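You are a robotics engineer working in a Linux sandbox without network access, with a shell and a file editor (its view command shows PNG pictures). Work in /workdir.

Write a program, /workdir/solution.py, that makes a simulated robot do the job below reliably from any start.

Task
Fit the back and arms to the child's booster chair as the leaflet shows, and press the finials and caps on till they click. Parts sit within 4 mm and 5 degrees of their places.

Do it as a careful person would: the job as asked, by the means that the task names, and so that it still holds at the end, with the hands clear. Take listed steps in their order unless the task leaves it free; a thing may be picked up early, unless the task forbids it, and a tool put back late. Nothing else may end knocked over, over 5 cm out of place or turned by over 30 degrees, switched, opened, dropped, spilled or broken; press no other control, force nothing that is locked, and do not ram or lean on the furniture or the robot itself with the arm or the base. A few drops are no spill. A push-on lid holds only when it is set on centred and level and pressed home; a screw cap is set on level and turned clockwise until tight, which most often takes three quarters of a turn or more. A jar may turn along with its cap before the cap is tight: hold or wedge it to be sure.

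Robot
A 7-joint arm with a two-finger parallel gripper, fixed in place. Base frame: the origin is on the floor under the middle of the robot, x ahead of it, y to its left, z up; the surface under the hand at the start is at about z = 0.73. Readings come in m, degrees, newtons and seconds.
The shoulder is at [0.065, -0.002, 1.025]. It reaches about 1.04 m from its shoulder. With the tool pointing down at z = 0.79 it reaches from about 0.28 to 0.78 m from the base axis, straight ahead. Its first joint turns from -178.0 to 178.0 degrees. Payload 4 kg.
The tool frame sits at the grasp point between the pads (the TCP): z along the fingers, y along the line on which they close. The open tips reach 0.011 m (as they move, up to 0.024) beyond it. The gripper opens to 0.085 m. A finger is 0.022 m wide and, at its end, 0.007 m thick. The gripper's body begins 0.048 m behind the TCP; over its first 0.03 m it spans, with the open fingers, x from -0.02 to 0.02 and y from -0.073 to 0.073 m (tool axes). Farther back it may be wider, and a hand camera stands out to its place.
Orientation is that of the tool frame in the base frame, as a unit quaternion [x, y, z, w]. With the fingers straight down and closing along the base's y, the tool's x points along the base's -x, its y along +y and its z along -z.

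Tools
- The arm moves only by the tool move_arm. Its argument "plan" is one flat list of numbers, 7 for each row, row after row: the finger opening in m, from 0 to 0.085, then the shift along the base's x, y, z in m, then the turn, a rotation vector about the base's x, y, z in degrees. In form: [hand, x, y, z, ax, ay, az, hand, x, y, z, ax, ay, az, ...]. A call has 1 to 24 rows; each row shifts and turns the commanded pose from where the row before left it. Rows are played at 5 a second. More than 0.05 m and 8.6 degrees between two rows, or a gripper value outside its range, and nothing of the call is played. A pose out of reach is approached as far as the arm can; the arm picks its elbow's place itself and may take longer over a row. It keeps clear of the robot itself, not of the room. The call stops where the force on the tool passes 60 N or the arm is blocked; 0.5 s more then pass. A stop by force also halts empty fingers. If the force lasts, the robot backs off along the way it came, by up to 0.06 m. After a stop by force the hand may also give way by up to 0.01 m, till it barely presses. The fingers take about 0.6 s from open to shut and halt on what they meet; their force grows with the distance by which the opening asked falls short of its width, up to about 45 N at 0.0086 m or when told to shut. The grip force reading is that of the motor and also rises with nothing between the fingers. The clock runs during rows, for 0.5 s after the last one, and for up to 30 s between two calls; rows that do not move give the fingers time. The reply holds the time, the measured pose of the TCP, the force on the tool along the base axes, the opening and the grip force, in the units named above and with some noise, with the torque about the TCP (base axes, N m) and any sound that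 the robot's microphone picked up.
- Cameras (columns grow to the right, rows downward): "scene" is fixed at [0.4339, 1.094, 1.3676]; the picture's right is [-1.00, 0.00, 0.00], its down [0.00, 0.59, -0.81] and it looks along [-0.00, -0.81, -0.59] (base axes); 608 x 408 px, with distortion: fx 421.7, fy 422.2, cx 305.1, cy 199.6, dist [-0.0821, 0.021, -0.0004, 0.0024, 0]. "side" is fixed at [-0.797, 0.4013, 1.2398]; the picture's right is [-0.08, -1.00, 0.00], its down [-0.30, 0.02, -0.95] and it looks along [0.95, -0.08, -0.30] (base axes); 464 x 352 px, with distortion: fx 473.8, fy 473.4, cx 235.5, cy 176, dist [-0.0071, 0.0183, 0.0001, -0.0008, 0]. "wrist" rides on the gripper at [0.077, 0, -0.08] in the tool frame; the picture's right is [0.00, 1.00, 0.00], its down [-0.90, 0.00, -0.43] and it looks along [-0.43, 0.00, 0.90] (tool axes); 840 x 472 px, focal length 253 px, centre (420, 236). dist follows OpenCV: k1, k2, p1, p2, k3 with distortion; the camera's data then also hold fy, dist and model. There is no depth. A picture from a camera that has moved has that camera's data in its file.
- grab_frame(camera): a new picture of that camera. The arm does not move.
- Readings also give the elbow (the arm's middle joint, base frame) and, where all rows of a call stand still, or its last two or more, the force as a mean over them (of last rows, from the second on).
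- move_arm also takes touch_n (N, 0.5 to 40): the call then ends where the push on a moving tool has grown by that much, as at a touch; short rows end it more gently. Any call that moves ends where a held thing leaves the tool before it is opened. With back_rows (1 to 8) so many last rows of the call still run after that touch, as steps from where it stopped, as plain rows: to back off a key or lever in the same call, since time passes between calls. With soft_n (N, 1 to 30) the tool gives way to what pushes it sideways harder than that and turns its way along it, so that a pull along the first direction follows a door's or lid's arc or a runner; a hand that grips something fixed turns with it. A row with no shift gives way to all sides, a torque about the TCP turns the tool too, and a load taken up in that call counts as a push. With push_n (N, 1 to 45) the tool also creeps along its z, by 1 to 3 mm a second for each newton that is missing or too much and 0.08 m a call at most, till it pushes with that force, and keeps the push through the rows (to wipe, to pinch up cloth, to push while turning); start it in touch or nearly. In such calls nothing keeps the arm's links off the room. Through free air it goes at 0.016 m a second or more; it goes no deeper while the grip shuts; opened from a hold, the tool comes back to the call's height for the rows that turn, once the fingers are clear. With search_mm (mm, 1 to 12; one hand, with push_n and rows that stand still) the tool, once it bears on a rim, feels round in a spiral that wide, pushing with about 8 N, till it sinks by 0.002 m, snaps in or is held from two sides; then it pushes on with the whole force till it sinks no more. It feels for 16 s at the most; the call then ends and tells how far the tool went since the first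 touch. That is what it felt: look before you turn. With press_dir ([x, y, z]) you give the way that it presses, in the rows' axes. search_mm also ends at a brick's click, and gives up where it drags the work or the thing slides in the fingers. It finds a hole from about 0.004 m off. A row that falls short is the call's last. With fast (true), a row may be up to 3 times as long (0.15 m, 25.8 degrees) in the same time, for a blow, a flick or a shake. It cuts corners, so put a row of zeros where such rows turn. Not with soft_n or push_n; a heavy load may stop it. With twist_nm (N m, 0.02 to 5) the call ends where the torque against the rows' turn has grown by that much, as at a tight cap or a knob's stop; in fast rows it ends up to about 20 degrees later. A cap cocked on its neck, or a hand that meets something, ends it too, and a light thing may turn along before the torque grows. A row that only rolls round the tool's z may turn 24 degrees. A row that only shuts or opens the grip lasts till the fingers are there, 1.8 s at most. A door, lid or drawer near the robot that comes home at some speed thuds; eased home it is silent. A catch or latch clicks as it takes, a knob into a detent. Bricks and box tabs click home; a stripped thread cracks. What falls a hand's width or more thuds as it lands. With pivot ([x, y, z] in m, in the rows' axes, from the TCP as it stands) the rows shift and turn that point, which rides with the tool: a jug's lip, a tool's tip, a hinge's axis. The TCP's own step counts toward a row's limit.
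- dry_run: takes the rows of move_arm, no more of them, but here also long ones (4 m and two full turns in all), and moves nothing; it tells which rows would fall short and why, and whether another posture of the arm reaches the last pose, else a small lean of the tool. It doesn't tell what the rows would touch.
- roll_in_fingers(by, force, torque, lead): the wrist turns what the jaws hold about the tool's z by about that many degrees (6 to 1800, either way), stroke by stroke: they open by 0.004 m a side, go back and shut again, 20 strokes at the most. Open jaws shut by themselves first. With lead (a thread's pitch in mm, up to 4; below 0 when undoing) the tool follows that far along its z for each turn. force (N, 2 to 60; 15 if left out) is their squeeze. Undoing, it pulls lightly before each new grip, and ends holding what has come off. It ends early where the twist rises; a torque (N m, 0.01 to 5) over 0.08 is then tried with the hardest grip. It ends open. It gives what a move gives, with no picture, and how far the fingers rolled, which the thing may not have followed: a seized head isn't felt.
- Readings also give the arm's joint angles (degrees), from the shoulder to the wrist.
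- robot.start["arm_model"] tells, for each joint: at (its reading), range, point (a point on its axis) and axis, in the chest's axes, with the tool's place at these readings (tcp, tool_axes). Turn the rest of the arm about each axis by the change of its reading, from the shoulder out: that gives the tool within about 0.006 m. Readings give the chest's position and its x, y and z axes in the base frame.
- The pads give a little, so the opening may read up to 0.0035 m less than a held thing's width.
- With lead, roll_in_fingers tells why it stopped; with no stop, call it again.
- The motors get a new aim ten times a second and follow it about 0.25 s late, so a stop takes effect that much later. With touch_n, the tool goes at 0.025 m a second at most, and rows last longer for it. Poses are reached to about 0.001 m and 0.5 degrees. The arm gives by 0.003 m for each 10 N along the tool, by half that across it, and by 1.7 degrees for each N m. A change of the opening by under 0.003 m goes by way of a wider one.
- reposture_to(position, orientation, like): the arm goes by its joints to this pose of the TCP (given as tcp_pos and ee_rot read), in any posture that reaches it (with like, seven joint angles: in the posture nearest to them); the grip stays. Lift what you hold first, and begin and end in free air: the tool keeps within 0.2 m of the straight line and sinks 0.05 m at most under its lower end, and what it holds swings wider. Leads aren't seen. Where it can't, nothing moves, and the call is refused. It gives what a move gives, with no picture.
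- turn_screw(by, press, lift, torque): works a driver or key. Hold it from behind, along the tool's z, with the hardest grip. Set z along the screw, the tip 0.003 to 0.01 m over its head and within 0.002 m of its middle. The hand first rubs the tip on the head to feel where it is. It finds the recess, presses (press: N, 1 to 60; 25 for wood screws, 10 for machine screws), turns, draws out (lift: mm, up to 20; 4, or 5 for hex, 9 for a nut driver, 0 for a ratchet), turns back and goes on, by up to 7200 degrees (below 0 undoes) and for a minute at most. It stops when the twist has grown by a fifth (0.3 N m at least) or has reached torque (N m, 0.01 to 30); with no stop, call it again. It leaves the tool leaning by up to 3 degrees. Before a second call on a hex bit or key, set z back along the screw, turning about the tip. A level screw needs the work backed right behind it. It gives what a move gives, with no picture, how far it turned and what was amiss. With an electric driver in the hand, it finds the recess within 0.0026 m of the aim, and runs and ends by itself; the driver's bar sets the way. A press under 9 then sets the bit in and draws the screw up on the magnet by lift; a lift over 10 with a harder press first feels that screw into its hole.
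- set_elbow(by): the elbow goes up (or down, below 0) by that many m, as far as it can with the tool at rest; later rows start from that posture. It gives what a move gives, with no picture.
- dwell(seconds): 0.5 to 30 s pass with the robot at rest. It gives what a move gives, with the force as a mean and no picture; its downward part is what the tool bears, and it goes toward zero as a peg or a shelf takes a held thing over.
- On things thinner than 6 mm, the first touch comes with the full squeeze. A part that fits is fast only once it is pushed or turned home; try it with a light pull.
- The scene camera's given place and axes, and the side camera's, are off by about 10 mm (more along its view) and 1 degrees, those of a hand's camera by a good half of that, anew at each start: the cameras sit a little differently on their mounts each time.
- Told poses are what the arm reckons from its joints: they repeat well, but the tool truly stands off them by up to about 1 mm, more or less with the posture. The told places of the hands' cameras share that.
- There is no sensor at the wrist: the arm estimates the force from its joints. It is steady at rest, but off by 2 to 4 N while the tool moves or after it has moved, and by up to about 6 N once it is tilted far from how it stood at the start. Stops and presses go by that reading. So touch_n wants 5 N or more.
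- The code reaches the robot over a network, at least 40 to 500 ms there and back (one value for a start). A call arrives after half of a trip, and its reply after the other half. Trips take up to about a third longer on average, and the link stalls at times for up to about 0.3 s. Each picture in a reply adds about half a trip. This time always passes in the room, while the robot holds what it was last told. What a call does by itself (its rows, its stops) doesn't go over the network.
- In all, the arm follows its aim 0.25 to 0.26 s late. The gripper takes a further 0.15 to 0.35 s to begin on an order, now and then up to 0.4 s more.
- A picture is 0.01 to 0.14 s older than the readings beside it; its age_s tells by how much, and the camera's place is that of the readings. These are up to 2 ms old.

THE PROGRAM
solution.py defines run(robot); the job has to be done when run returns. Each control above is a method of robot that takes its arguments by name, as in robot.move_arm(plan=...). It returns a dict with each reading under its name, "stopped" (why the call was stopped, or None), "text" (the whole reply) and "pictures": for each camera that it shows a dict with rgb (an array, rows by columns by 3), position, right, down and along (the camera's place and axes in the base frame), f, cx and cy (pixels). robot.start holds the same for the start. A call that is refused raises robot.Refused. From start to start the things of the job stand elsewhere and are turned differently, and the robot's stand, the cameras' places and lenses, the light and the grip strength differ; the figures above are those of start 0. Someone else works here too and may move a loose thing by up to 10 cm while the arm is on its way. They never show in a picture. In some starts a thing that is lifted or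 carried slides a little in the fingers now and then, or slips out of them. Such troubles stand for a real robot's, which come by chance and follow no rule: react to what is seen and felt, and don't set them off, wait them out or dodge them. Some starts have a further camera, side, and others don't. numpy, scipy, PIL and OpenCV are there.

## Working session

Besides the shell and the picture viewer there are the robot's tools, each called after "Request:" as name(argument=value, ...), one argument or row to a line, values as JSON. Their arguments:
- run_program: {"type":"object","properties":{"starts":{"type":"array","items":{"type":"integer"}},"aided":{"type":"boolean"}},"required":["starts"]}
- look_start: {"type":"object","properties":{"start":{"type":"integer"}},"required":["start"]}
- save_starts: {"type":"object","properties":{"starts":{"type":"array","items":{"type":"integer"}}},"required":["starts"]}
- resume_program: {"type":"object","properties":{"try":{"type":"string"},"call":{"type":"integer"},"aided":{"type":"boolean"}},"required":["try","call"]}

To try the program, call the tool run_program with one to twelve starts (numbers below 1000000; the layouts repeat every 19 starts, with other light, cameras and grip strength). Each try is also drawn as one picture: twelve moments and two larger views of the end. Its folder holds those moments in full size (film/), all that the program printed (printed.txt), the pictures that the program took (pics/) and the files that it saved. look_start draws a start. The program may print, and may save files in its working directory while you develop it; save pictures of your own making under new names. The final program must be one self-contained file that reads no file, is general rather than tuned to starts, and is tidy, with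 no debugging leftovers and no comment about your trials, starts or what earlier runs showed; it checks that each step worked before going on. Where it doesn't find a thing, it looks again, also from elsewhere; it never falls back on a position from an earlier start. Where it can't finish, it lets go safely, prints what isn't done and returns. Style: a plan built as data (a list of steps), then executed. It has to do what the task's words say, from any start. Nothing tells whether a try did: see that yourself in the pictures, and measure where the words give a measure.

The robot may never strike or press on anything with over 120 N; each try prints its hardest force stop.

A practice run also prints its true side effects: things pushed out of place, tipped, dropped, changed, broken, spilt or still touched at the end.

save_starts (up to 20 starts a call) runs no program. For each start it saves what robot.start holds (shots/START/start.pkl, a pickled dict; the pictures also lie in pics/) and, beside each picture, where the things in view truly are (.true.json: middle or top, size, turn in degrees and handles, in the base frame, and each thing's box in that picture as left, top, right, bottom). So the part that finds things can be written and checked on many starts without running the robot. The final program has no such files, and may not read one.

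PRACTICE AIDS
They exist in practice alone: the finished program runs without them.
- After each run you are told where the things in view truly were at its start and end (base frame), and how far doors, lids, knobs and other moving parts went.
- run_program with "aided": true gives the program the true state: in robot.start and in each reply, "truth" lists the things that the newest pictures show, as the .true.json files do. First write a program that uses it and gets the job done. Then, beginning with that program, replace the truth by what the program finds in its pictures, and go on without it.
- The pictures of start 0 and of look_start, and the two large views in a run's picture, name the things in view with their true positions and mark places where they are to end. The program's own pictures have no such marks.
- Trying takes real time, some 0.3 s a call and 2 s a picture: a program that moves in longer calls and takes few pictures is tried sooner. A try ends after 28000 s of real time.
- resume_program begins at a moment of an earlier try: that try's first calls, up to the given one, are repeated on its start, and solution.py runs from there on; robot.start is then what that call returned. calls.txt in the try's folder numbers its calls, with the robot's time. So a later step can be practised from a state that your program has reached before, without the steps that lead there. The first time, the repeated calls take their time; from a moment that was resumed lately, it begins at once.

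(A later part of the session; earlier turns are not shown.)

View /workdir/w/a.png

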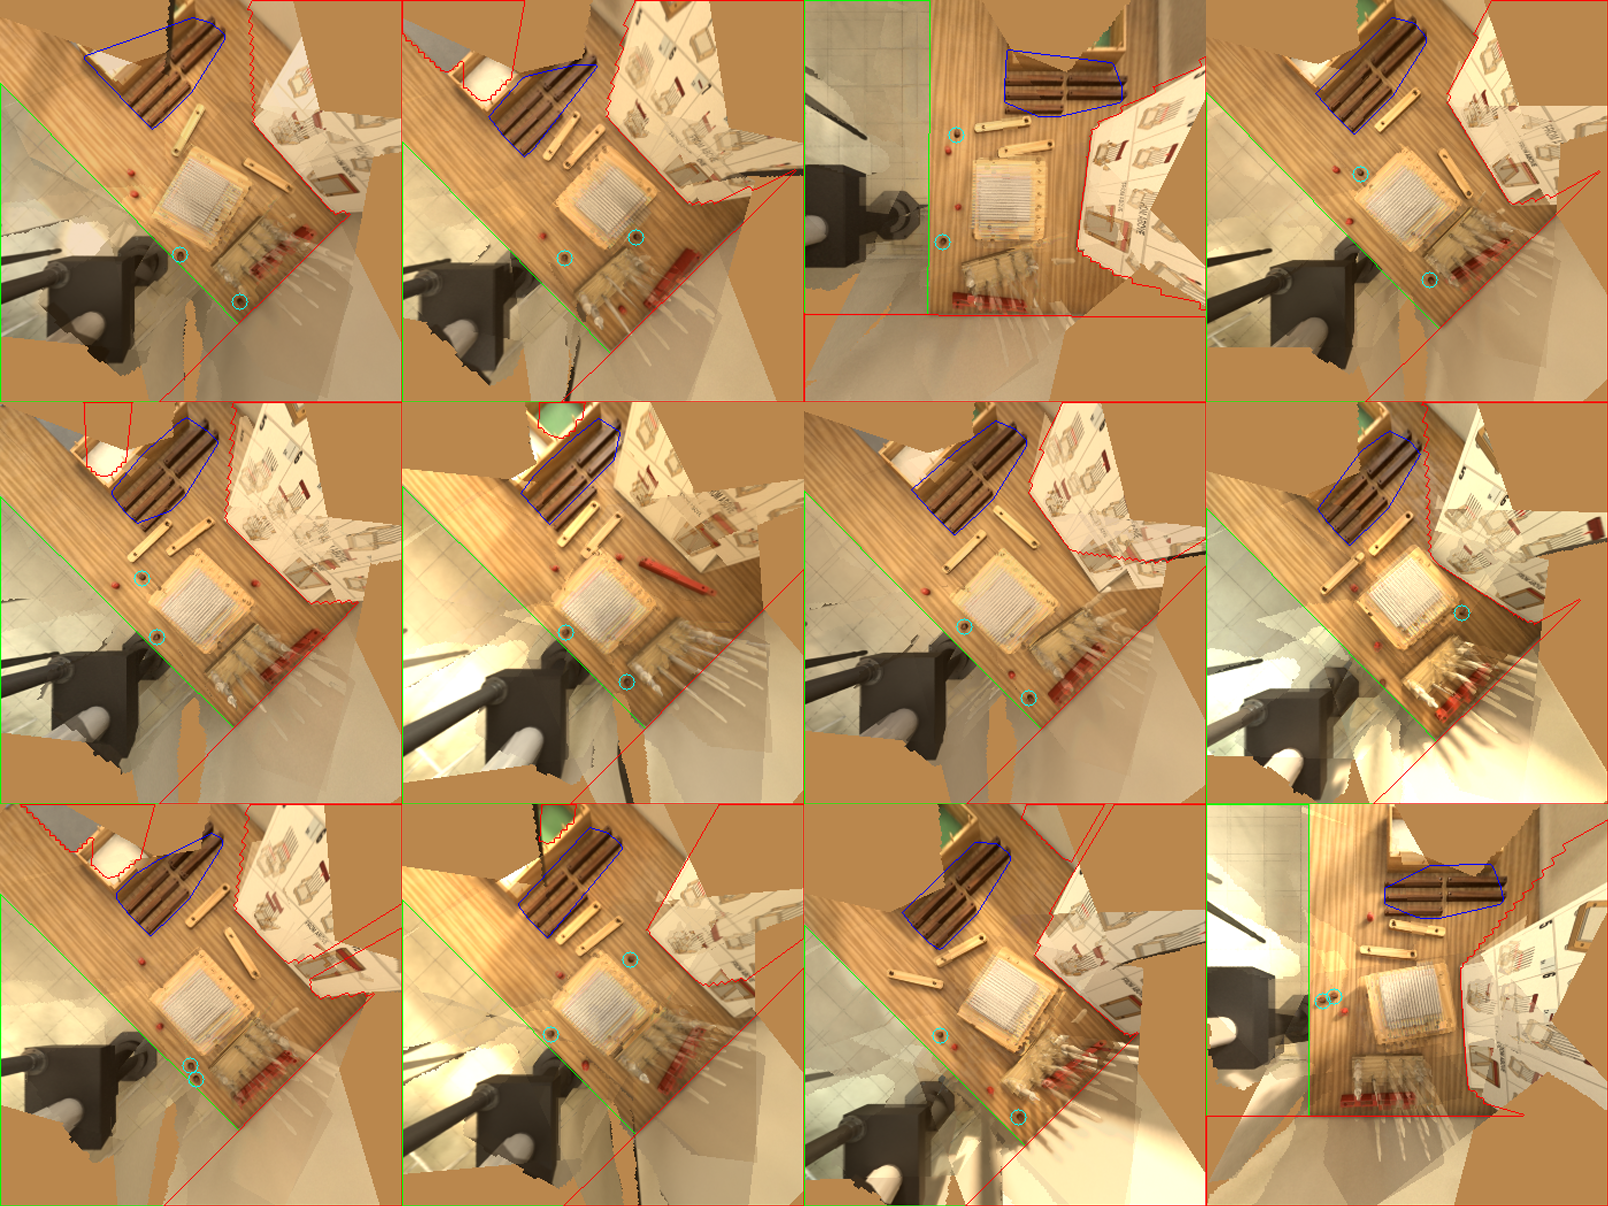

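```bash
cd /workdir; ls; cat src/a_core.py src/b_shapes.py src/c_parts.py
```

```text
pics
runs
shots
solution.py
src
start0
w
import cv2
import numpy as np
from scipy import ndimage
from scipy.spatial.transform import Rotation

UP = np.array([0.0, 0.0, 1.0])
MM = 0.001


class Trouble(Exception):
    """A step did not work out."""


# --------------------------------------------------------------------------- geometry

def heading(degrees):
    a = np.radians(degrees)
    return np.stack([np.cos(a), np.sin(a), np.zeros_like(a)], -1)


def bearing(v):
    return float(np.degrees(np.arctan2(v[1], v[0])))


def wrap(degrees):
    return (degrees + 180.0) % 360.0 - 180.0


def norm(v):
    return float(np.linalg.norm(v))


def unit(v):
    return v / np.maximum(np.linalg.norm(v, axis=-1, keepdims=True), 1e-12)


def apart(a, b):
    """Level distance between two places."""
    return float(np.hypot(a[0] - b[0], a[1] - b[1]))


def at_height(p, z):
    return np.array([p[0], p[1], z], float)


def turn(vector):
    """Rotation matrix of a rotation vector in degrees."""
    return cv2.Rodrigues(np.radians(np.asarray(vector, float)))[0]


def turn_between(a, b):
    """Rotation vector (degrees, base axes) that takes orientation a to b."""
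    return Rotation.from_matrix(b @ a.T).as_rotvec(degrees=True)


def turn_onto(a, b):
    """The least rotation that takes direction a to direction b."""
    axis = np.cross(a, b)
    return turn(unit(axis) * np.degrees(np.arctan2(norm(axis), a @ b)))


def hand(yaw, pitch=0.0, roll=0.0):
    """Fingers down, camera toward yaw; pitch swings the tips to the camera's side, roll to tool y."""
    return turn([0, 0, yaw]) @ np.diag([1.0, -1.0, -1.0]) @ turn([-roll, 0, 0]) @ turn([0, pitch, 0])


class Pose:
    def __init__(self, p=(0, 0, 0), R=None):
        self.p = np.array(p, float)
        self.R = np.eye(3) if R is None else np.array(R, float)

    @classmethod
    def flat(cls, p, yaw):
        return cls(p, turn([0, 0, yaw]))

    @property
    def yaw(self):
        return bearing(self.R[:, 0])

    @property
    def lean(self):
        return float(np.degrees(np.arccos(np.clip(self.R[2, 2], -1, 1))))

    def __call__(self, points):
        return np.asarray(points, float) @ self.R.T + self.p

    def __mul__(self, other):
        return Pose(self(other.p), self.R @ other.R)

    def inverse(self):
        return Pose(-self.R.T @ self.p, self.R.T)

    def local(self, points):
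        return (np.asarray(points, float) - self.p) @ self.R

    def shifted(self, d):
        return Pose(self.p + d, self.R)

    def raised(self, dz):
        return self.shifted(dz * UP)

    def nudged(self, d):
        """Moved by d[:3] (m) and turned by d[3:] (degrees), both in its own axes."""
        return self * Pose(d[:3], turn(d[3:6]))

    def turned(self, rotation, about):
        return Pose(about + rotation @ (self.p - about), rotation @ self.R)

    def carry(self, balls):
        """Balls (x, y, z, radius) given in this frame, in the outer one."""
        return np.column_stack([self(balls[:, :3]), balls[:, 3]])


def rod(a, b, radius):
    """A row of balls from a to b."""
    count = int(np.ceil(norm(np.subtract(a, b)) / radius)) + 1
    return np.column_stack([np.linspace(a, b, count), np.full(count, radius)])


def behind(balls, eye, points):
    """Which of the points the balls hide from the eye."""
    to, rays = balls[:, :3] - eye, points - eye
    along = unit(rays) @ to.T
    grazing = np.sqrt(np.maximum((to * to).sum(1) - balls[:, 3] ** 2, 1e-9))
    return ((along > grazing) & (along < np.linalg.norm(rays, axis=-1, keepdims=True))).any(-1)


# --------------------------------------------------------------------------- shapes

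# What sets a surface off from the table's wood, as weights of red, green and blue.
PALE, RED, LIGHT = np.array([-1.0, 0.0, 1.0]), np.array([1.0, -1.0, 0.0]), np.full(3, 0.5)
DARK = -LIGHT


def rim_edges(points, outward, eye):
    """Normals of the planes through the eye that touch a level rim at these points."""
    normals = unit(np.cross(np.cross(UP, outward), points - eye))
    return normals * np.sign((normals * outward).sum(1, keepdims=True))


class Lathe:
    """A turned solid round z, from (height, radius) pairs in mm."""

    def __init__(self, tint, profile):
        self.tint = tint
        self.z, self.r = np.array(profile, float).T * MM
        heights = np.linspace(self.z[0] + 0.004, self.z[-1] - 0.004, int(np.ptp(self.z) / 0.006) + 1)
        self.balls = np.array([[0, 0, z, self.radius(z + np.linspace(-3, 3, 7) * MM).max()] for z in heights])

    def radius(self, z):
        return np.interp(z, self.z, self.r)

    def distance(self, p):
        side = np.hypot(p[..., 0], p[..., 1]) - self.radius(p[..., 2])
        end = np.maximum(self.z[0] - p[..., 2], p[..., 2] - self.z[-1])
        return np.where((side > 0) & (end > 0), np.hypot(side, end), np.maximum(side, end))

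    def edges(self, eye):
        """Points and normals of the outline as seen from the eye."""
        z = np.arange(self.z[0] + 0.0005, self.z[-1], 0.0025)
        r = self.radius(z)
        slope = (self.radius(z + 1e-5) - r) / 1e-5
        cosine = (r + slope * (eye[2] - z)) / max(np.hypot(eye[0], eye[1]), 1e-6)
        z, r, slope, angle = (v[abs(cosine) < 1] for v in (z, r, slope, np.degrees(np.arccos(cosine.clip(-1, 1)))))
        points, normals = [], []
        for side in (-1, 1):
            out = heading(bearing(eye) + side * angle)
            points.append(out * r[:, None] + np.outer(z, UP))
            normals.append(unit(out - np.outer(slope, UP)))
        out = heading(np.arange(0.0, 360.0, 15.0) + bearing(eye))
        for height, radius in zip(self.z, self.r):
            points.append(out * radius + height * UP)
            normals.append(rim_edges(points[-1], out, eye))
        points, normals = np.vstack(points), np.vstack(normals)
        beside = points + 0.00025 * normals
        along = unit(beside - eye)[:, None] * (0.1 * np.linspace(-1, 1, 61) ** 3)[:, None]
        outer = self.distance(beside[:, None] + along).min(1) > 0.00015
        return points[outer], normals[outer]


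class Slab:
    """A board with round corners; sizes in mm. With solid, its sides are tinted like its top."""

    def __init__(self, tint, length, width, low, high, corner, middle=(0, 0), solid=False):
        self.tint, self.solid = tint, solid
        self.half = np.array([length, width, high - low]) * MM / 2
        self.middle = np.array([*middle, (low + high) / 2]) * MM
        core, points, outward = self.half[:2] - corner * MM, [], []
        for quarter, signs in enumerate([(1, 1), (-1, 1), (-1, -1), (1, -1)]):
            a, b = np.r_[core * signs, 0], np.r_[core * (-signs[1], signs[0]), 0]
            straight = np.linspace(a, b, int(norm(a - b) / 0.004) + 2)
            points += [a] * 3 + list(straight)
            outward += list(heading(90.0 * quarter + np.r_[22, 45, 68, np.full(len(straight), 90)]))
        self.outward = np.array(outward)
        self.rim = np.array(points) + self.outward * corner * MM + self.middle
        radius = 1.2 * self.half.min()
        counts = np.maximum(np.round(self.half / radius * 1.3), 1).astype(int)
        steps = [np.linspace(-1, 1, n) * max(h - self.half.min(), 0) if h > radius else [0.0]
                 for h, n in zip(self.half, np.maximum(counts, 2))]
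        grid = np.stack(np.meshgrid(*steps), -1).reshape(-1, 3) + self.middle
        self.balls = np.column_stack([grid, np.full(len(grid), radius)])

    def distance(self, p):
        out = abs(p - self.middle) - self.half
        return np.linalg.norm(np.maximum(out, 0), axis=-1) + np.minimum(out.max(-1), 0)

    def edges(self, eye):
        facing = ((eye - self.rim) * self.outward).sum(1) > 0
        above = np.sign(eye[2] - self.middle[2])
        points = self.rim + np.outer(np.where(facing & self.solid, -above, above), UP) * self.half[2]
        return points, rim_edges(points, self.outward, eye)


class Hole:
    """The mouth of a hole in an upper face; sizes in mm."""
    tint = DARK

    def __init__(self, x, y, z, diameter):
        self.middle, self.radius = np.array([x, y, z]) * MM, diameter * MM / 2

    def edges(self, eye):
        out = heading(np.arange(0.0, 360.0, 15.0))[:24 * int(eye[2] > self.middle[2])]
        points = self.middle + self.radius * out
        return points, rim_edges(points, out, eye)


def sign(tint, length, width, z, inset, outset, middle=(0, 0), count=32):
    """What to search for: (inner point, outer point, tint) round an outline; sizes in mm."""
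    slab = Slab(tint, length, width, z, z + 1, min(length, width) / 2 if length == width else 2, middle)
    way = np.r_[0, np.cumsum(np.linalg.norm(np.diff(slab.rim, axis=0), axis=1))]
    return [(slab.rim[i] - inset * MM * slab.outward[i], slab.rim[i] + outset * MM * slab.outward[i], tint)
            for i in np.searchsorted(way, (np.arange(count) + 0.5) / count * way[-1])]


class Kind:
    """The shape of a part in its own axes; its signs look the same after a turn by period (0: by any)."""

    def __init__(self, name, solids, holes=(), signs=(), period=0):
        self.name, self.solids, self.holes, self.signs, self.period = name, solids, list(holes), signs, period
        self.balls = solids[0].balls

    def distance(self, points):
        return np.min([solid.distance(points) for solid in self.solids], axis=0)

    def edges(self, eye):
        found = [(*piece.edges(eye), piece.tint) for piece in self.solids + self.holes if piece.tint is not None]
        return (np.vstack([f[0] for f in found]), np.vstack([f[1] for f in found]),
                np.vstack([np.tile(f[2], (len(f[0]), 1)) for f in found]))


def fingertip(gap):
    """How far the fingertips stand beyond the TCP at this opening."""
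    return float(np.interp(gap, [0.0, 0.02, 0.04, 0.06, 0.085], [0.0243, 0.0238, 0.022, 0.0185, 0.011]))


def hand_balls(gap):
    """The gripper, its camera and the wrist as balls in the tool's axes."""
    tip, inner, shut = fingertip(gap), gap / 2, 1 - gap / 0.085
    balls = [rod((0, -0.016, -0.07), (0, 0.016, -0.07), 0.022), rod((0, 0, -0.108), (0, 0, -0.14), 0.041),
             rod((0, 0, -0.17), (0, 0, -0.31), 0.047), rod((0.056, -0.032, -0.15), (0.056, 0.032, -0.15), 0.02),
             [[-0.04, 0, -0.097, 0.027], [0.055, 0, -0.112, 0.012], [0.083, 0, -0.092, 0.023]]]
    for side in (-1, 1):
        knuckle = (0, side * (0.06 - 0.007 * shut), -0.088 + 0.024 * shut)
        balls += [rod((0, side * (inner + 0.021), tip - 0.049), knuckle, 0.012), rod(knuckle, (0, side * 0.03, -0.085), 0.012)]
        for x in (-1, 1):
            balls += [rod((x * 0.007, side * (inner + 0.004), tip - 0.004), (x * 0.007, side * (inner + 0.004), tip - 0.02), 0.0042),
                      rod((x * 0.005, side * (inner + 0.008), tip - 0.026), (x * 0.005, side * (inner + 0.008), tip - 0.034), 0.008),
                      rod((x * 0.01, side * (inner + 0.011), tip - 0.043), (x * 0.01, side * 0.013, -0.075), 0.0095)]
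    return np.vstack(balls)


# --------------------------------------------------------------------------- the kit

TABLE, RACK_TOP, SEAT_TOP = 0.73, 0.755, 0.776
POST_FOOT = [(-20, 4.5), (-18, 6), (0, 6), (0.01, 9.6), (4, 10.4), (9, 10.9), (14, 8.2), (22, 10.8), (31, 11.4),
             (38, 11.3), (52, 9.7), (63, 8.3), (68, 10.5), (74.99, 11.9)]
BACK_POST = Kind("back post", [Lathe(PALE, POST_FOOT + [(75, 7.6), (151, 7.6), (151.01, 5), (192.5, 5), (197, 2.6)])])
ARM_POST = Kind("arm post", [Lathe(PALE, POST_FOOT + [(75, 5), (95.6, 5), (99.6, 2.7)])])
SPINDLE = Kind("spindle", [Lathe(PALE, [(-20, 3), (-18, 4), (0, 4.1), (18, 5.9), (30, 6.8), (55, 7.1), (70, 6.8),
                                        (110, 5.3), (145, 4.1), (152, 4), (162.7, 1.8)])])
FINIAL = Kind("finial", [Lathe(RED, [(0, 7.6), (2, 9.6), (5, 10.6), (10, 11.1), (14, 10.7), (17, 9.6), (19.5, 7.3), (21, 3.5)])],
              signs=sign(2.5 * RED, 22, 22, 10, 8, 11, count=8))
CAP = Kind("cap", [Lathe(DARK, [(0, 10.4), (12, 10.5), (15, 9), (16.5, 4)])], signs=sign(1.8 * DARK, 21, 21, 8, 6, 10, count=8))
ARMREST = Kind("armrest", [Slab(LIGHT, 195, 29.3, 0, 11.7, 9.4)], [Hole(81.7, 0, 12, 15.2), Hole(-68.1, 0, 12, 10.2)],
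               sign(3 * LIGHT, 195, 29, 12, 6, 6, count=40), 180)
RAIL = Kind("crest rail", [Slab(RED, 248.5, 19, 1.2, 33.5, 5.7, solid=True)], [Hole(x, 0, 34, 9.7) for x in (-108, 108)],
            sign(2.5 * RED, 249, 19, 24, 8, 16, count=40), 180)
SEAT = Kind("seat", [Slab(LIGHT, 258.4, 228.3, -46, -1, 16), Slab(PALE, 174.3, 168.3, 0, 10, 5, (0, -18.1), solid=True)],
            [Hole(36 * i, 92, 0, 15 if abs(i) == 3 else 12) for i in range(-3, 4)] + [Hole(x, -58, 0, 15) for x in (-108, 108)],
            sign(2.5 * PALE, 172, 171, 8, 12, 12), 90)
RACK = Kind("rack", [Slab(None, 237, 84, -25, 0, 2)], period=360)
RACK_HOLES = [(BACK_POST, 100, 24), (BACK_POST, 100, -24), (ARM_POST, -100, 24), (ARM_POST, -100, -24),
              (SPINDLE, 50, 24), (SPINDLE, 0, 24), (SPINDLE, -50, -24), (SPINDLE, 0, -24), (SPINDLE, 50, -24)]


def rack_signs(filled):
    """Pale pegs at the holes that are filled, dark mouths at the others, on a greenish board."""
    signs = sign(-8 * RED, 237, 84, 0, 8, 12, count=12)
    for (kind, x, y), full in zip(RACK_HOLES, filled):
        if full:
            signs += [s for z in (24, 56) for s in sign(3 * PALE, 10, 10, z, 5, 17, (x, y), 3)]
        else:
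            signs += sign(2 * DARK, 10, 10, 0, 5, 9, (x, y), 4)
    return signs
```

```bash
cd /workdir; cat src/d_view.py src/e_arm.py
```

```text
# --------------------------------------------------------------------------- pictures

class View:
    """A picture with its colours relative to the table's wood, and the camera that took it."""

    def __init__(self, picture, mount=np.zeros(6), tool=None, gap=0.0):
        axes = np.column_stack([picture["right"], picture["down"], picture["along"]])
        self.told = Pose(picture["position"], Rotation.from_matrix(axes).as_matrix())
        self.pose = self.told.nudged(mount)
        self.focal = np.array([picture["f"], picture.get("fy", picture["f"])], float)
        self.middle = np.array([picture["cx"], picture["cy"]], float) - 0.5
        self.dist = np.array(picture["dist"], float) if "dist" in picture else None
        self.tool = tool
        rgb = cv2.GaussianBlur(np.asarray(picture["rgb"], np.float32), (0, 0), 0.8)
        self.colour = rgb / self.wood(rgb[::4, ::4].reshape(-1, 3))
        self.slopes = [cv2.Sobel(self.colour, cv2.CV_32F, *d, ksize=1) / 2 for d in ((1, 0), (0, 1))]
        self.free = np.ones(rgb.shape[:2], np.float32)
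        if tool is not None:
            balls = tool.carry(hand_balls(gap)) + [0, 0, 0, 0.001 if mount.any() else 0.005]
            balls = balls[np.linalg.norm(balls[:, :3] - self.pose.p, axis=1) > balls[:, 3] + 0.02]
            grid = np.stack(np.meshgrid(*[np.arange(1.5, n, 4) for n in rgb.shape[1::-1]]), -1)
            covered = behind(balls, self.pose.p, self.pose.p + self.rays(grid))
            self.free = cv2.resize(1 - covered.astype(np.float32), rgb.shape[1::-1])

    @staticmethod
    def wood(colours):
        r, g, b = (colours + 4).T
        orange = (r > 50) & (r > 1.4 * b) & (r > 1.1 * g) & (r < 1.8 * g) & (g > 1.1 * b)
        return np.median(colours[orange] if orange.sum() > 50 else colours, axis=0).astype(np.float32) + 1

    def pixels(self, points):
        c = self.pose.local(points)
        xy = c[..., :2] / np.maximum(c[..., 2:], 1e-3)
        if self.dist is not None:
            k1, k2, p1, p2, k3 = self.dist
            x, y = xy[..., 0], xy[..., 1]
            r2 = np.minimum(x * x + y * y, 1.5)
            xy = xy * (1 + r2 * (k1 + r2 * (k2 + r2 * k3)))[..., None] + np.stack(
                [2 * p1 * x * y + p2 * (r2 + 2 * x * x), p1 * (r2 + 2 * y * y) + 2 * p2 * x * y], -1)
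        return xy * self.focal + self.middle

    def rays(self, pixels):
        xy = (np.asarray(pixels, float) - self.middle) / self.focal
        return np.concatenate([xy, np.ones(xy.shape[:-1] + (1,))], -1) @ self.pose.R.T

    @staticmethod
    def sample(image, pixels, outside=cv2.BORDER_CONSTANT):
        flat = np.clip(pixels, -1e4, 1e4).reshape(-1, 2).astype(np.float32)
        grid = np.concatenate([flat, np.zeros((512 - len(flat) % 512, 2), np.float32)]).reshape(-1, 512, 2)
        values = cv2.remap(image, grid, None, cv2.INTER_LINEAR, borderMode=outside)
        return values.reshape((-1,) + image.shape[2:])[:len(flat)].reshape(pixels.shape[:-1] + image.shape[2:])

    def shows(self, pixels):
        return self.sample(self.free, pixels) > 0.99

    def colours(self, points):
        """The colours at these places, and whether each is in sight."""
        pixels = self.pixels(points)
        return self.sample(self.colour, pixels), self.shows(pixels)

    def match(self, kind, pose, reach, hidden, floor=0.0):
        """Looks across the outline of a part for the edges in the picture.

        Gives for each outline point in sight its place, the pixels that it moves for a step along
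        each base axis, the pixels to the edge found, and how clear that edge is (0 to 1)."""
        points, normals, tints = kind.edges(pose.local(self.pose.p))
        points, normals = pose(points), normals @ pose.R.T
        pixels = self.pixels(points)
        keep = np.zeros(len(points), bool)
        keep[np.unique(np.round(pixels / 2), axis=0, return_index=True)[1]] = True
        keep &= self.shows(pixels) & (points[:, 2] > floor)
        if hidden is not None and len(hidden):
            keep &= ~behind(hidden, self.pose.p, points)
        points, normals, tints, pixels = points[keep], normals[keep], tints[keep], pixels[keep]
        across = (normals @ self.pose.R)[:, :2]
        scale = self.focal[0] / self.pose.local(points)[:, 2] / np.maximum(np.linalg.norm(across, axis=1), 0.2)
        across, span, steps = unit(across), np.clip(reach * scale, 2.0, 20.0), np.linspace(-1, 1, 33)
        places = pixels[:, None] + across[:, None] * np.outer(span, steps)[..., None]
        fall = -sum(np.einsum("nkc,nc->nk", self.sample(slope, places), tints) * across[:, i, None]
                    for i, slope in enumerate(self.slopes))
        fall *= self.shows(places) / (self.sample(self.colour, places).mean((1, 2))[:, None] + 0.15)
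        peak = (fall[:, 1:-1] >= fall[:, :-2]) & (fall[:, 1:-1] > fall[:, 2:])
        best = (np.minimum(fall[:, 1:-1], 0.25) * peak * (1 - 0.6 * steps[1:-1] ** 2)).argmax(1)
        a, b, c = (fall[np.arange(len(fall)), best + i] for i in range(3))
        offset = (steps[best + 1] + np.clip((c - a) / np.maximum(4 * b - 2 * a - 2 * c, 1e-6), -0.5, 0.5) / 16) * span
        clear = np.clip((b - 0.02) / 0.05, 0, 1) * peak[np.arange(len(fall)), best]
        return points, normals * scale[:, None], offset, clear, span


class Fit:
    """The pose at which a part's outline lies on the edges in some views.

    doubt is how far the guess may be off along and about the part's own axes (m, degrees);
    with mount, the camera's place on the hand is put right as well."""

    def __init__(self, kind, guess, views, doubt, reach=0.006, hidden=None, floor=0.0, mount=None):
        self.pose, self.mount = guess, mount
        doubt = np.r_[doubt, np.zeros(6) if mount is None else [0.006] * 3 + [0.7] * 3]
        moved = np.r_[np.zeros(6), np.zeros(6) if mount is None else mount]
        for reach in (*np.geomspace(reach, 0.0012, 5), 0.0012):
            found = [self.rows(kind, view, reach, hidden, floor) for view in views]
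            rows, offset, clear, span = (np.concatenate(column) for column in zip(*found))
            rows, prior = rows * doubt, moved / np.where(doubt > 0, doubt, 1)
            step, left = np.zeros(12), offset
            for width in (1.0, 0.5, 0.3, 0.25):
                weight = clear / (1 + (left / (width * span)) ** 2) ** 2
                info = rows.T @ (rows * weight[:, None]) + np.eye(12)
                step = np.linalg.solve(info, rows.T @ (weight * offset) - prior)
                left = offset - rows @ step
            moved = moved + step * doubt
            self.pose = self.pose.nudged(step[:6] * doubt[:6])
            if mount is not None:
                self.mount = moved[6:]
                for view in views:
                    view.pose = view.told.nudged(self.mount)
        self.count = len(left)
        self.support = float((clear * (abs(left) < np.maximum(0.5 * span, 1.0))).sum() / max(self.count, 20))
        self.spread = np.sqrt(np.diag(np.linalg.inv(info)))[:6] * doubt[:6]

    def rows(self, kind, view, reach, hidden, floor):
        points, push, *rest = view.match(kind, self.pose, reach, hidden, floor)
        rows = [np.hstack([push @ frame.R, np.radians(np.cross(points - frame.p, push)) @ frame.R]) * sign
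                for frame, sign in ((self.pose, 1), (view.pose, -1))]
        return np.hstack(rows), *rest


class Chart:
    """What some views show on level planes, on a square grid."""

    def __init__(self, views, middle, half, cell):
        self.views, self.cell, self.corner, self.layers = views, cell, np.asarray(middle[:2], float) - half, {}
        steps = np.arange(int(2 * half / cell) + 1) * cell
        self.xy = np.stack(np.meshgrid(steps, steps), -1) + self.corner

    def points(self, z):
        return np.dstack([self.xy, np.full(self.xy.shape[:2], z)])

    def read(self, grid, points):
        return View.sample(grid, (points[..., :2] - self.corner) / self.cell, cv2.BORDER_REPLICATE)

    def stack(self, z):
        """The log colours in each view, NaN where it shows nothing."""
        seen = [view.colours(self.points(z)) for view in self.views]
        return np.array([np.where(shown[..., None], np.log((c + 0.15) / 1.15), np.nan) for c, shown in seen], np.float32)

    def layer(self, z):
        """The median over the views; the table's colour where none shows anything."""
        key = round(z / 0.004)
        if key not in self.layers:
            stack = np.sort(self.stack(z), axis=0)
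            count = np.isfinite(stack).sum(0, keepdims=True)
            middle = sum(np.take_along_axis(stack, np.maximum(i, 0), 0)[0] for i in ((count - 1) // 2, count // 2)) / 2
            self.layers[key] = np.nan_to_num(middle)
        return self.layers[key]

    def search(self, signs, z, period, allowed=True, most=4):
        """The level poses at height z where the signs show best, as (score up to 1, pose)."""
        pad = int(max(norm(outer[:2]) for _, outer, _ in signs) / self.cell) + 2
        size, planes = len(self.xy), {}

        def shifted(point, tint, R):
            key = (round(point[2] / 0.004), *tint)
            if key not in planes:
                planes[key] = np.pad(self.layer(z + point[2]) @ tint.astype(np.float32), pad, "edge")
            x, y = pad + np.round((R @ point)[:2] / self.cell).astype(int)
            return planes[key][y:y + size, x:x + size]

        best, yaws = np.zeros((size, size), np.float32), np.zeros((size, size))
        for yaw in np.arange(0, max(period, 1), 4.0):
            R = turn([0, 0, yaw])
            score = sum(np.clip(shifted(a, tint, R) - shifted(b, tint, R), -0.5, 1) for a, b, tint in signs) / len(signs)
            yaws[score > best] = yaw
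            best = np.maximum(best, score)
        best, found = best * allowed, []
        while len(found) < most and best.max() > 0.3:
            at = np.unravel_index(cv2.GaussianBlur(best, (3, 3), 0).argmax(), best.shape)
            found.append((float(best[at]), Pose.flat(at_height(self.xy[at], z), yaws[at])))
            best[np.linalg.norm(self.xy - self.xy[at], axis=-1) < 0.02] = 0
        return found


# --------------------------------------------------------------------------- the arm

class Kinematics:
    """The arm as shoulder, elbow and wrist, with the elbow straight up."""

    def __init__(self, start):
        model = start["arm_model"]
        points = np.array(model["point"]) + start["chest position"]
        self.shoulder = at_height(points[0], points[1][2])
        self.upper = norm(points[3] - points[1])
        self.fore = norm(points[5] - points[3])
        self.tool = norm(np.array(model["tcp"]) + start["chest position"] - points[5])

    def outward(self, p):
        return bearing(np.asarray(p)[:2] - self.shoulder[:2])

    def radius(self, p):
        return norm(np.asarray(p)[:2] - self.shoulder[:2])

    def stretch(self, pose):
        return norm(pose.p - self.tool * pose.R[:, 2] - self.shoulder)

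    def joints(self, pose):
        z = pose.R[:, 2]
        w = pose.p - self.tool * z - self.shoulder
        a, b = self.upper, self.fore
        bend = np.arccos(np.clip((w @ w - a * a - b * b) / (2 * a * b), -1, 1))
        lift = np.arctan2(np.hypot(w[0], w[1]), w[2]) - np.arctan2(b * np.sin(bend), a + b * np.cos(bend))
        out = heading(bearing(w))
        along = np.sin(lift + bend) * out + np.cos(lift + bend) * UP
        under = np.cos(lift + bend) * out - np.sin(lift + bend) * UP
        left = np.array([-out[1], out[0], 0.0])
        swivel = np.arctan2(-z @ left, z @ under)
        hinge = np.cos(swivel) * left + np.sin(swivel) * under
        spin = np.arctan2(pose.R[:, 0] @ hinge, -pose.R[:, 1] @ hinge)
        wrist = np.arccos(np.clip(z @ along, -1, 1))
        return np.array([bearing(w), *np.degrees([lift, 0.0, bend, swivel, wrist, spin])])

    def slack(self, pose):
        """How far the pose is from the nearest limit: 1 or more is easy, under 0 is not to be tried."""
        q = self.joints(pose)
        return min((self.upper + self.fore - 0.008 - self.stretch(pose)) / 0.03, (138 - q[3]) / 10,
                   (q[5] - 12) / 12, (112 - q[5]) / 8, (100 - abs(q[4])) / 30, (160 - abs(q[6])) / 20)


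class Arm:
    """Straight moves of the tool, with the commanded pose kept in step with the robot's."""

    def __init__(self, robot):
        self.robot = robot
        self.kin = Kinematics(robot.start)
        self.reply = robot.start
        self.aim = self.measured
        self.opening = min(robot.start["finger_gap"], 0.085)
        self.heard = []

    @property
    def measured(self):
        return Pose(self.reply["tcp_pos"], Rotation.from_quat(self.reply["ee_rot"]).as_matrix())

    @property
    def force(self):
        return np.array(self.reply.get("mean force", self.reply["force"]), float)

    @property
    def gap(self):
        return self.reply["finger_gap"]

    def note(self, reply):
        self.reply = reply
        self.heard += [line for line in reply["text"].splitlines() if line.startswith(("sound", "heard"))]

    def play(self, rows, **options):
        """Plays rows of (shift, turn); gives why it stopped early, or None."""
        for i in range(0, len(rows), 24):
            plan = [float(v) for row in rows[i:i + 24] for v in (self.opening, *row)]
            self.note(self.robot.move_arm(plan=plan, **options))
            stop = self.reply["stopped"] or next((k for k in self.reply if k.startswith("out of reach")), None)
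            if stop:
                self.aim = self.measured
                return stop
        return None

    def rows_through(self, poses, step, swing):
        rows, last = [], self.aim
        for pose in poses:
            shift, rotation = pose.p - last.p, turn_between(last.R, pose.R)
            count = int(max(1, np.ceil(norm(shift) / step - 1e-6), np.ceil(norm(rotation) / swing - 1e-6)))
            rows += [np.r_[shift, rotation] / count] * count
            last = pose
        return rows

    def move(self, *poses, step=0.04, swing=8.0, rest=0):
        rows = self.rows_through(poses, step, swing) + [np.zeros(6)] * rest
        self.aim = poses[-1]
        stop = self.play(rows)
        if stop:
            raise Trouble(f"the move ended early ({stop})")

    def feel(self, pose, newtons, step=0.004):
        """Moves toward the pose; True if it touched something on the way."""
        rows = self.rows_through([pose], step, 4.0)
        self.aim = pose
        return self.play(rows, touch_n=newtons) is not None

    def grip(self, opening, rest=2):
        self.opening = float(np.clip(opening, 0.0, 0.085))
        self.play([np.zeros(6)] * (1 + rest))

    def trim(self, shift=0.0004, angle=0.15, tries=3):
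        """Takes out what the tool lacks of its commanded pose."""
        for _ in range(tries):
            lack = np.r_[self.aim.p - self.measured.p, turn_between(self.measured.R, self.aim.R)]
            if norm(lack[:3]) < shift and norm(lack[3:]) < angle:
                break
            self.play([lack, np.zeros(6)])

    def reposture(self, pose):
        try:
            self.note(self.robot.reposture_to(position=pose.p.tolist(), like=self.kin.joints(pose).tolist(),
                                              orientation=Rotation.from_matrix(pose.R).as_quat().tolist()))
        except self.robot.Refused as refusal:
            raise Trouble(f"no way to change the posture ({refusal})") from None
        self.aim = self.measured if self.reply["stopped"] else pose

    def picture(self, camera="wrist"):
        return self.robot.grab_frame(camera=camera)["pictures"][camera]

    def around(self, outward, radius, z):
        return at_height(self.kin.shoulder + radius * heading(outward), z)

    def tidy_up(self, outward):
        """Draws the hand in, swings it to that side and only there unwinds the joints."""
        now = self.kin.outward(self.aim.p)
        self.move(Pose(self.around(now, 0.33, 1.07), self.aim.R))
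        self.note(self.robot.set_elbow(by=0.15))
        self.aim = self.measured
        first = self.aim.R
        self.move(*[Pose(self.around(now + a, 0.33, 1.07), turn([0, 0, a]) @ first)
                    for a in np.linspace(0, wrap(outward - now), 6)[1:]])
        self.reposture(Pose(self.around(outward, 0.33, 1.07), hand(outward)))
```

```bash
cd /workdir; cat src/f_world.py
```

```text
# --------------------------------------------------------------------------- what is where

SLIDE = np.array([0.006, 0.006, 0, 0, 0, 3.0])


class Thing:
    """A part; one that sits in or on a host moves with it."""

    def __init__(self, kind, pose, host=None):
        self.kind = kind
        self.put(pose, host)

    def put(self, pose, host=None):
        self.host, self.place = host, host.pose.inverse() * pose if host else pose

    @property
    def pose(self):
        return self.host.pose * self.place if self.host else self.place

    @property
    def balls(self):
        return self.pose.carry(self.kind.balls)

    def distance(self, points):
        return self.kind.distance(self.pose.local(points))


def disc(radius):
    return cv2.getStructuringElement(cv2.MORPH_ELLIPSE, (2 * radius + 1,) * 2)


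class Ground:
    """The table: its edges, the low clutter on it, and what stands in the way beyond the work."""

    def __init__(self, views, things, shoulder):
        seat = things[0].pose.p
        self.chart = chart = Chart(views, seat, 0.7, 0.004)
        stack, middle = chart.stack(TABLE), chart.layer(TABLE + 0.01)
        known = np.min([t.distance(chart.points(TABLE + 0.005)) for t in things], axis=0)
        pale = np.where(stack.mean(-1) > -0.9, stack @ PALE, np.inf).min(0)
        seen, wood = np.isfinite(pale), np.clip((0.3 - pale) / 0.2, 0, 1)
        wood[known < 0.02] = 1
        offset = chart.xy - seat[:2]

        def border(angle, cells):
            """The sharpest end of the wood across this direction, as (sharpness, angle, distance)."""
            bins = np.clip(offset[cells] @ heading(angle)[:2] / chart.cell + 0.5, 0, 170).astype(int)
            share = np.bincount(bins, wood[cells], 171) / (np.bincount(bins, minlength=171) + 5)
            rest = np.bincount(bins, 1 - wood[cells], 171) / (np.bincount(bins, minlength=171) + 5)
            step = np.convolve(share, np.ones(6) / 6)[:164] * np.convolve(rest, np.ones(6) / 6)[6:170]
            at = 25 + step[25:].argmax()
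            return step[at], angle, (at + 0.5) * chart.cell

        near = seen & (np.linalg.norm(offset, axis=-1) < 0.5)
        _, facing, depth = max(border(bearing(shoulder - seat) + a, near) for a in np.arange(-50, 50, 1.0))
        inland, walled = depth - offset @ heading(facing)[:2], np.full(wood.shape, 1.0)
        for side in (-90, 90):
            sharpness, angle, length = border(facing + side, seen & (inland > 0.01) & (inland < 0.4))
            if sharpness > 0.45:
                walled = np.minimum(walled, length - offset @ heading(angle)[:2])
        on_table = (inland > 0.01) & (walled > 0.01) & (known > 0.03)
        foreign = self.patches(on_table & (middle @ PALE > 0.28) & (wood < 0.9) & (inland > 0.1), 4, 0.008)
        out = chart.xy - shoulder[:2]
        radius, sector = np.linalg.norm(out, axis=-1), np.degrees(np.arctan2(out[..., 1], out[..., 0]) + np.pi).astype(int)
        begins = np.full(361, np.inf)
        np.minimum.at(begins, sector[foreign], radius[foreign])
        dark = middle.mean(-1) - cv2.medianBlur(np.uint8(np.clip(100 * middle.mean(-1) + 128, 0, 255)), 75) / 100 + 1.28 < -0.3
        self.clutter = self.signed(self.patches(on_table & dark & (abs(middle @ RED - 0.17) < 0.12) & ~foreign, 1, 0.012))
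        self.wall = np.minimum(walled, self.signed(radius >= begins[sector])).astype(np.float32)
        self.edge = np.minimum(inland, self.wall).astype(np.float32)

    def patches(self, cells, grain, area):
        """The hulls of the large patches that these cells form, specks under the grain left out."""
        cells = cv2.morphologyEx(cells.astype(np.uint8), cv2.MORPH_OPEN, disc(grain))
        cells, hulls = cv2.morphologyEx(cells, cv2.MORPH_CLOSE, disc(5)), np.zeros_like(cells)
        for contour in cv2.findContours(cells, cv2.RETR_EXTERNAL, cv2.CHAIN_APPROX_SIMPLE)[0]:
            if cv2.contourArea(contour) * self.chart.cell ** 2 > area:
                cv2.fillConvexPoly(hulls, cv2.convexHull(contour), 1)
        return hulls > 0

    def signed(self, cells):
        """Distance to these cells, below zero within them."""
        outside, inside = (cv2.distanceTransform(m.astype(np.uint8), cv2.DIST_L2, 5) for m in (~cells, cells))
        return (np.minimum(outside, 250) - inside - np.sign(outside - inside) / 2) * np.float32(self.chart.cell)

    def distance(self, points):
        wall, clutter = (self.chart.read(grid, points) for grid in (self.wall, self.clutter))
        height = points[..., 2] - TABLE
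        return np.minimum(wall + 0.012, np.maximum(clutter, height - 0.025))

    def inland(self, points):
        """How far these places are from the table's edge and from clutter."""
        return np.minimum(self.chart.read(self.edge, points), self.chart.read(self.clutter, points))


class World:
    def __init__(self):
        self.things, self.mount = [], np.zeros(6)
        self.seat = self.rack = self.ground = None

    def all(self, kind):
        return [t for t in self.things if t.kind is kind]

    def guests(self, host):
        return [t for t in self.things if t.host is host]

    def clearance(self, balls, ignoring=()):
        """The least gap between the balls (last axis but one) and anything else."""
        points = balls[..., :3]
        gaps = self.ground.distance(points)
        low, high = points.reshape(-1, 3).min(0), points.reshape(-1, 3).max(0)
        for thing in self.things:
            if thing not in ignoring and norm(np.clip(thing.pose.p, low, high) - thing.pose.p) < 0.28:
                gaps = np.minimum(gaps, thing.distance(points))
        return (gaps - balls[..., 3]).min(-1)

    def hiders(self, *ignoring):
        return np.vstack([t.balls for t in self.things if t not in ignoring] + [np.zeros((0, 4))])

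    def fit(self, thing, views, doubt=SLIDE, reach=0.006, guess=None):
        guess = guess or thing.pose
        sunk = thing.host in (self.seat, self.rack) and thing.host is not None and thing.kind.balls[0, 2] < 0
        return Fit(thing.kind, guess, views, doubt * (1 if thing.kind.period else np.r_[np.ones(5), 0]), reach,
                   self.hiders(thing, thing.host), guess.p[2] + 0.002 if sunk else 0.0)

    def find_seat(self, chart):
        fits = []
        for _, cushion in chart.search(SEAT.signs, SEAT_TOP, SEAT.period, most=2):
            for quarter in range(4):
                guess = cushion.nudged([0, 0, 0, 0, 0, 90 * quarter]).nudged([0, 0.018, 0, 0, 0, 0])
                fits.append(Fit(SEAT, guess, chart.views, 2 * SLIDE, 0.012, mount=None if self.mount.any() else self.mount))
                for view in chart.views:
                    view.pose = view.told.nudged(self.mount)
        best = max(fits, key=lambda fit: fit.support, default=None)
        if best is None or best.support < 0.5:
            return False
        if self.seat is None:
            self.seat = Thing(SEAT, best.pose)
            self.things.append(self.seat)
        self.seat.put(best.pose)
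        return True

    def calibrate(self, views):
        """Puts the wrist camera's place right, so that all views agree on the seat."""
        for reach in (0.015, 0.005):
            fit = Fit(SEAT, self.seat.pose, views, 2 * SLIDE, reach, mount=self.mount)
            self.mount = fit.mount
            self.seat.put(fit.pose)
        return fit.support > 0.6

    def find_rack(self, chart):
        """Finds the rack by the pegs that still stand in it."""
        if self.rack is None:
            self.rack = Thing(RACK, Pose())
            self.pegs = [Thing(kind, Pose(np.array([x, y, 0]) * MM), self.rack) for kind, x, y in RACK_HOLES]
            self.things += [self.rack, *self.pegs]
        pegs, before = self.guests(self.rack), self.rack.pose
        signs = rack_signs([peg in pegs for peg in self.pegs])
        for _, guess in chart.search(signs, RACK_TOP, RACK.period, self.seat.distance(chart.points(RACK_TOP)) > 0.03, 3):
            self.rack.put(guess)
            if self.fit_rack(chart.views, 0.008) > 0.4 and self.fit_rack(chart.views, 0.004) > 0.55:
                return True
        self.rack.put(before)
        return False

    def fit_rack(self, views, reach):
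        pegs = self.guests(self.rack)
        fits = [self.fit(peg, views, reach=reach) for peg in pegs]
        weights = np.array([fit.support for fit in fits]) ** 2 + 1e-6
        known, seen = (np.array([complex(*item.pose.p[:2]) for item in items]) for items in (pegs, fits))
        a, b = np.average(known, weights=weights), np.average(seen, weights=weights)
        angle = np.angle(np.sum(weights * (seen - b) * np.conj(known - a)) + 1e-4, deg=True)
        pose = self.rack.pose.turned(turn([0, 0, angle]), np.array([a.real, a.imag, 0]))
        self.rack.put(pose.shifted([(b - a).real, (b - a).imag, 0]))
        return np.mean([fit.support for fit in fits])

    def find_loose(self, kind, chart, z=TABLE):
        """The best place for one more part of this kind, lying as it should; None if there is none."""
        places, fits = chart.points(z + 0.012), []; self.dbg=[]
        allowed = np.min([t.distance(places) for t in self.things], axis=0) > 0.008
        if self.ground:
            allowed &= self.ground.inland(places) > -0.004
        for score, guess in chart.search(kind.signs, z, kind.period, allowed, 6):
            for yaw in (0, 180)[:2 if kind is ARMREST else 1]:
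                thing = Thing(kind, guess.nudged([0, 0, 0, 0, 0, yaw]))
                fit = self.fit(thing, chart.views, reach=0.003, guess=self.fit(thing, chart.views, reach=0.009).pose)
                self.dbg.append((round(score,2),round(fit.support,2),np.round(fit.pose.p[:2],3).tolist()))
                if fit.support > 0.65 and score > 0.45:
                    fits.append((fit.support + score / 2, fit.pose))
        self.debug = [round(f[0], 2) for f in fits]
        return max(fits, key=lambda f: f[0])[1] if fits else None
```

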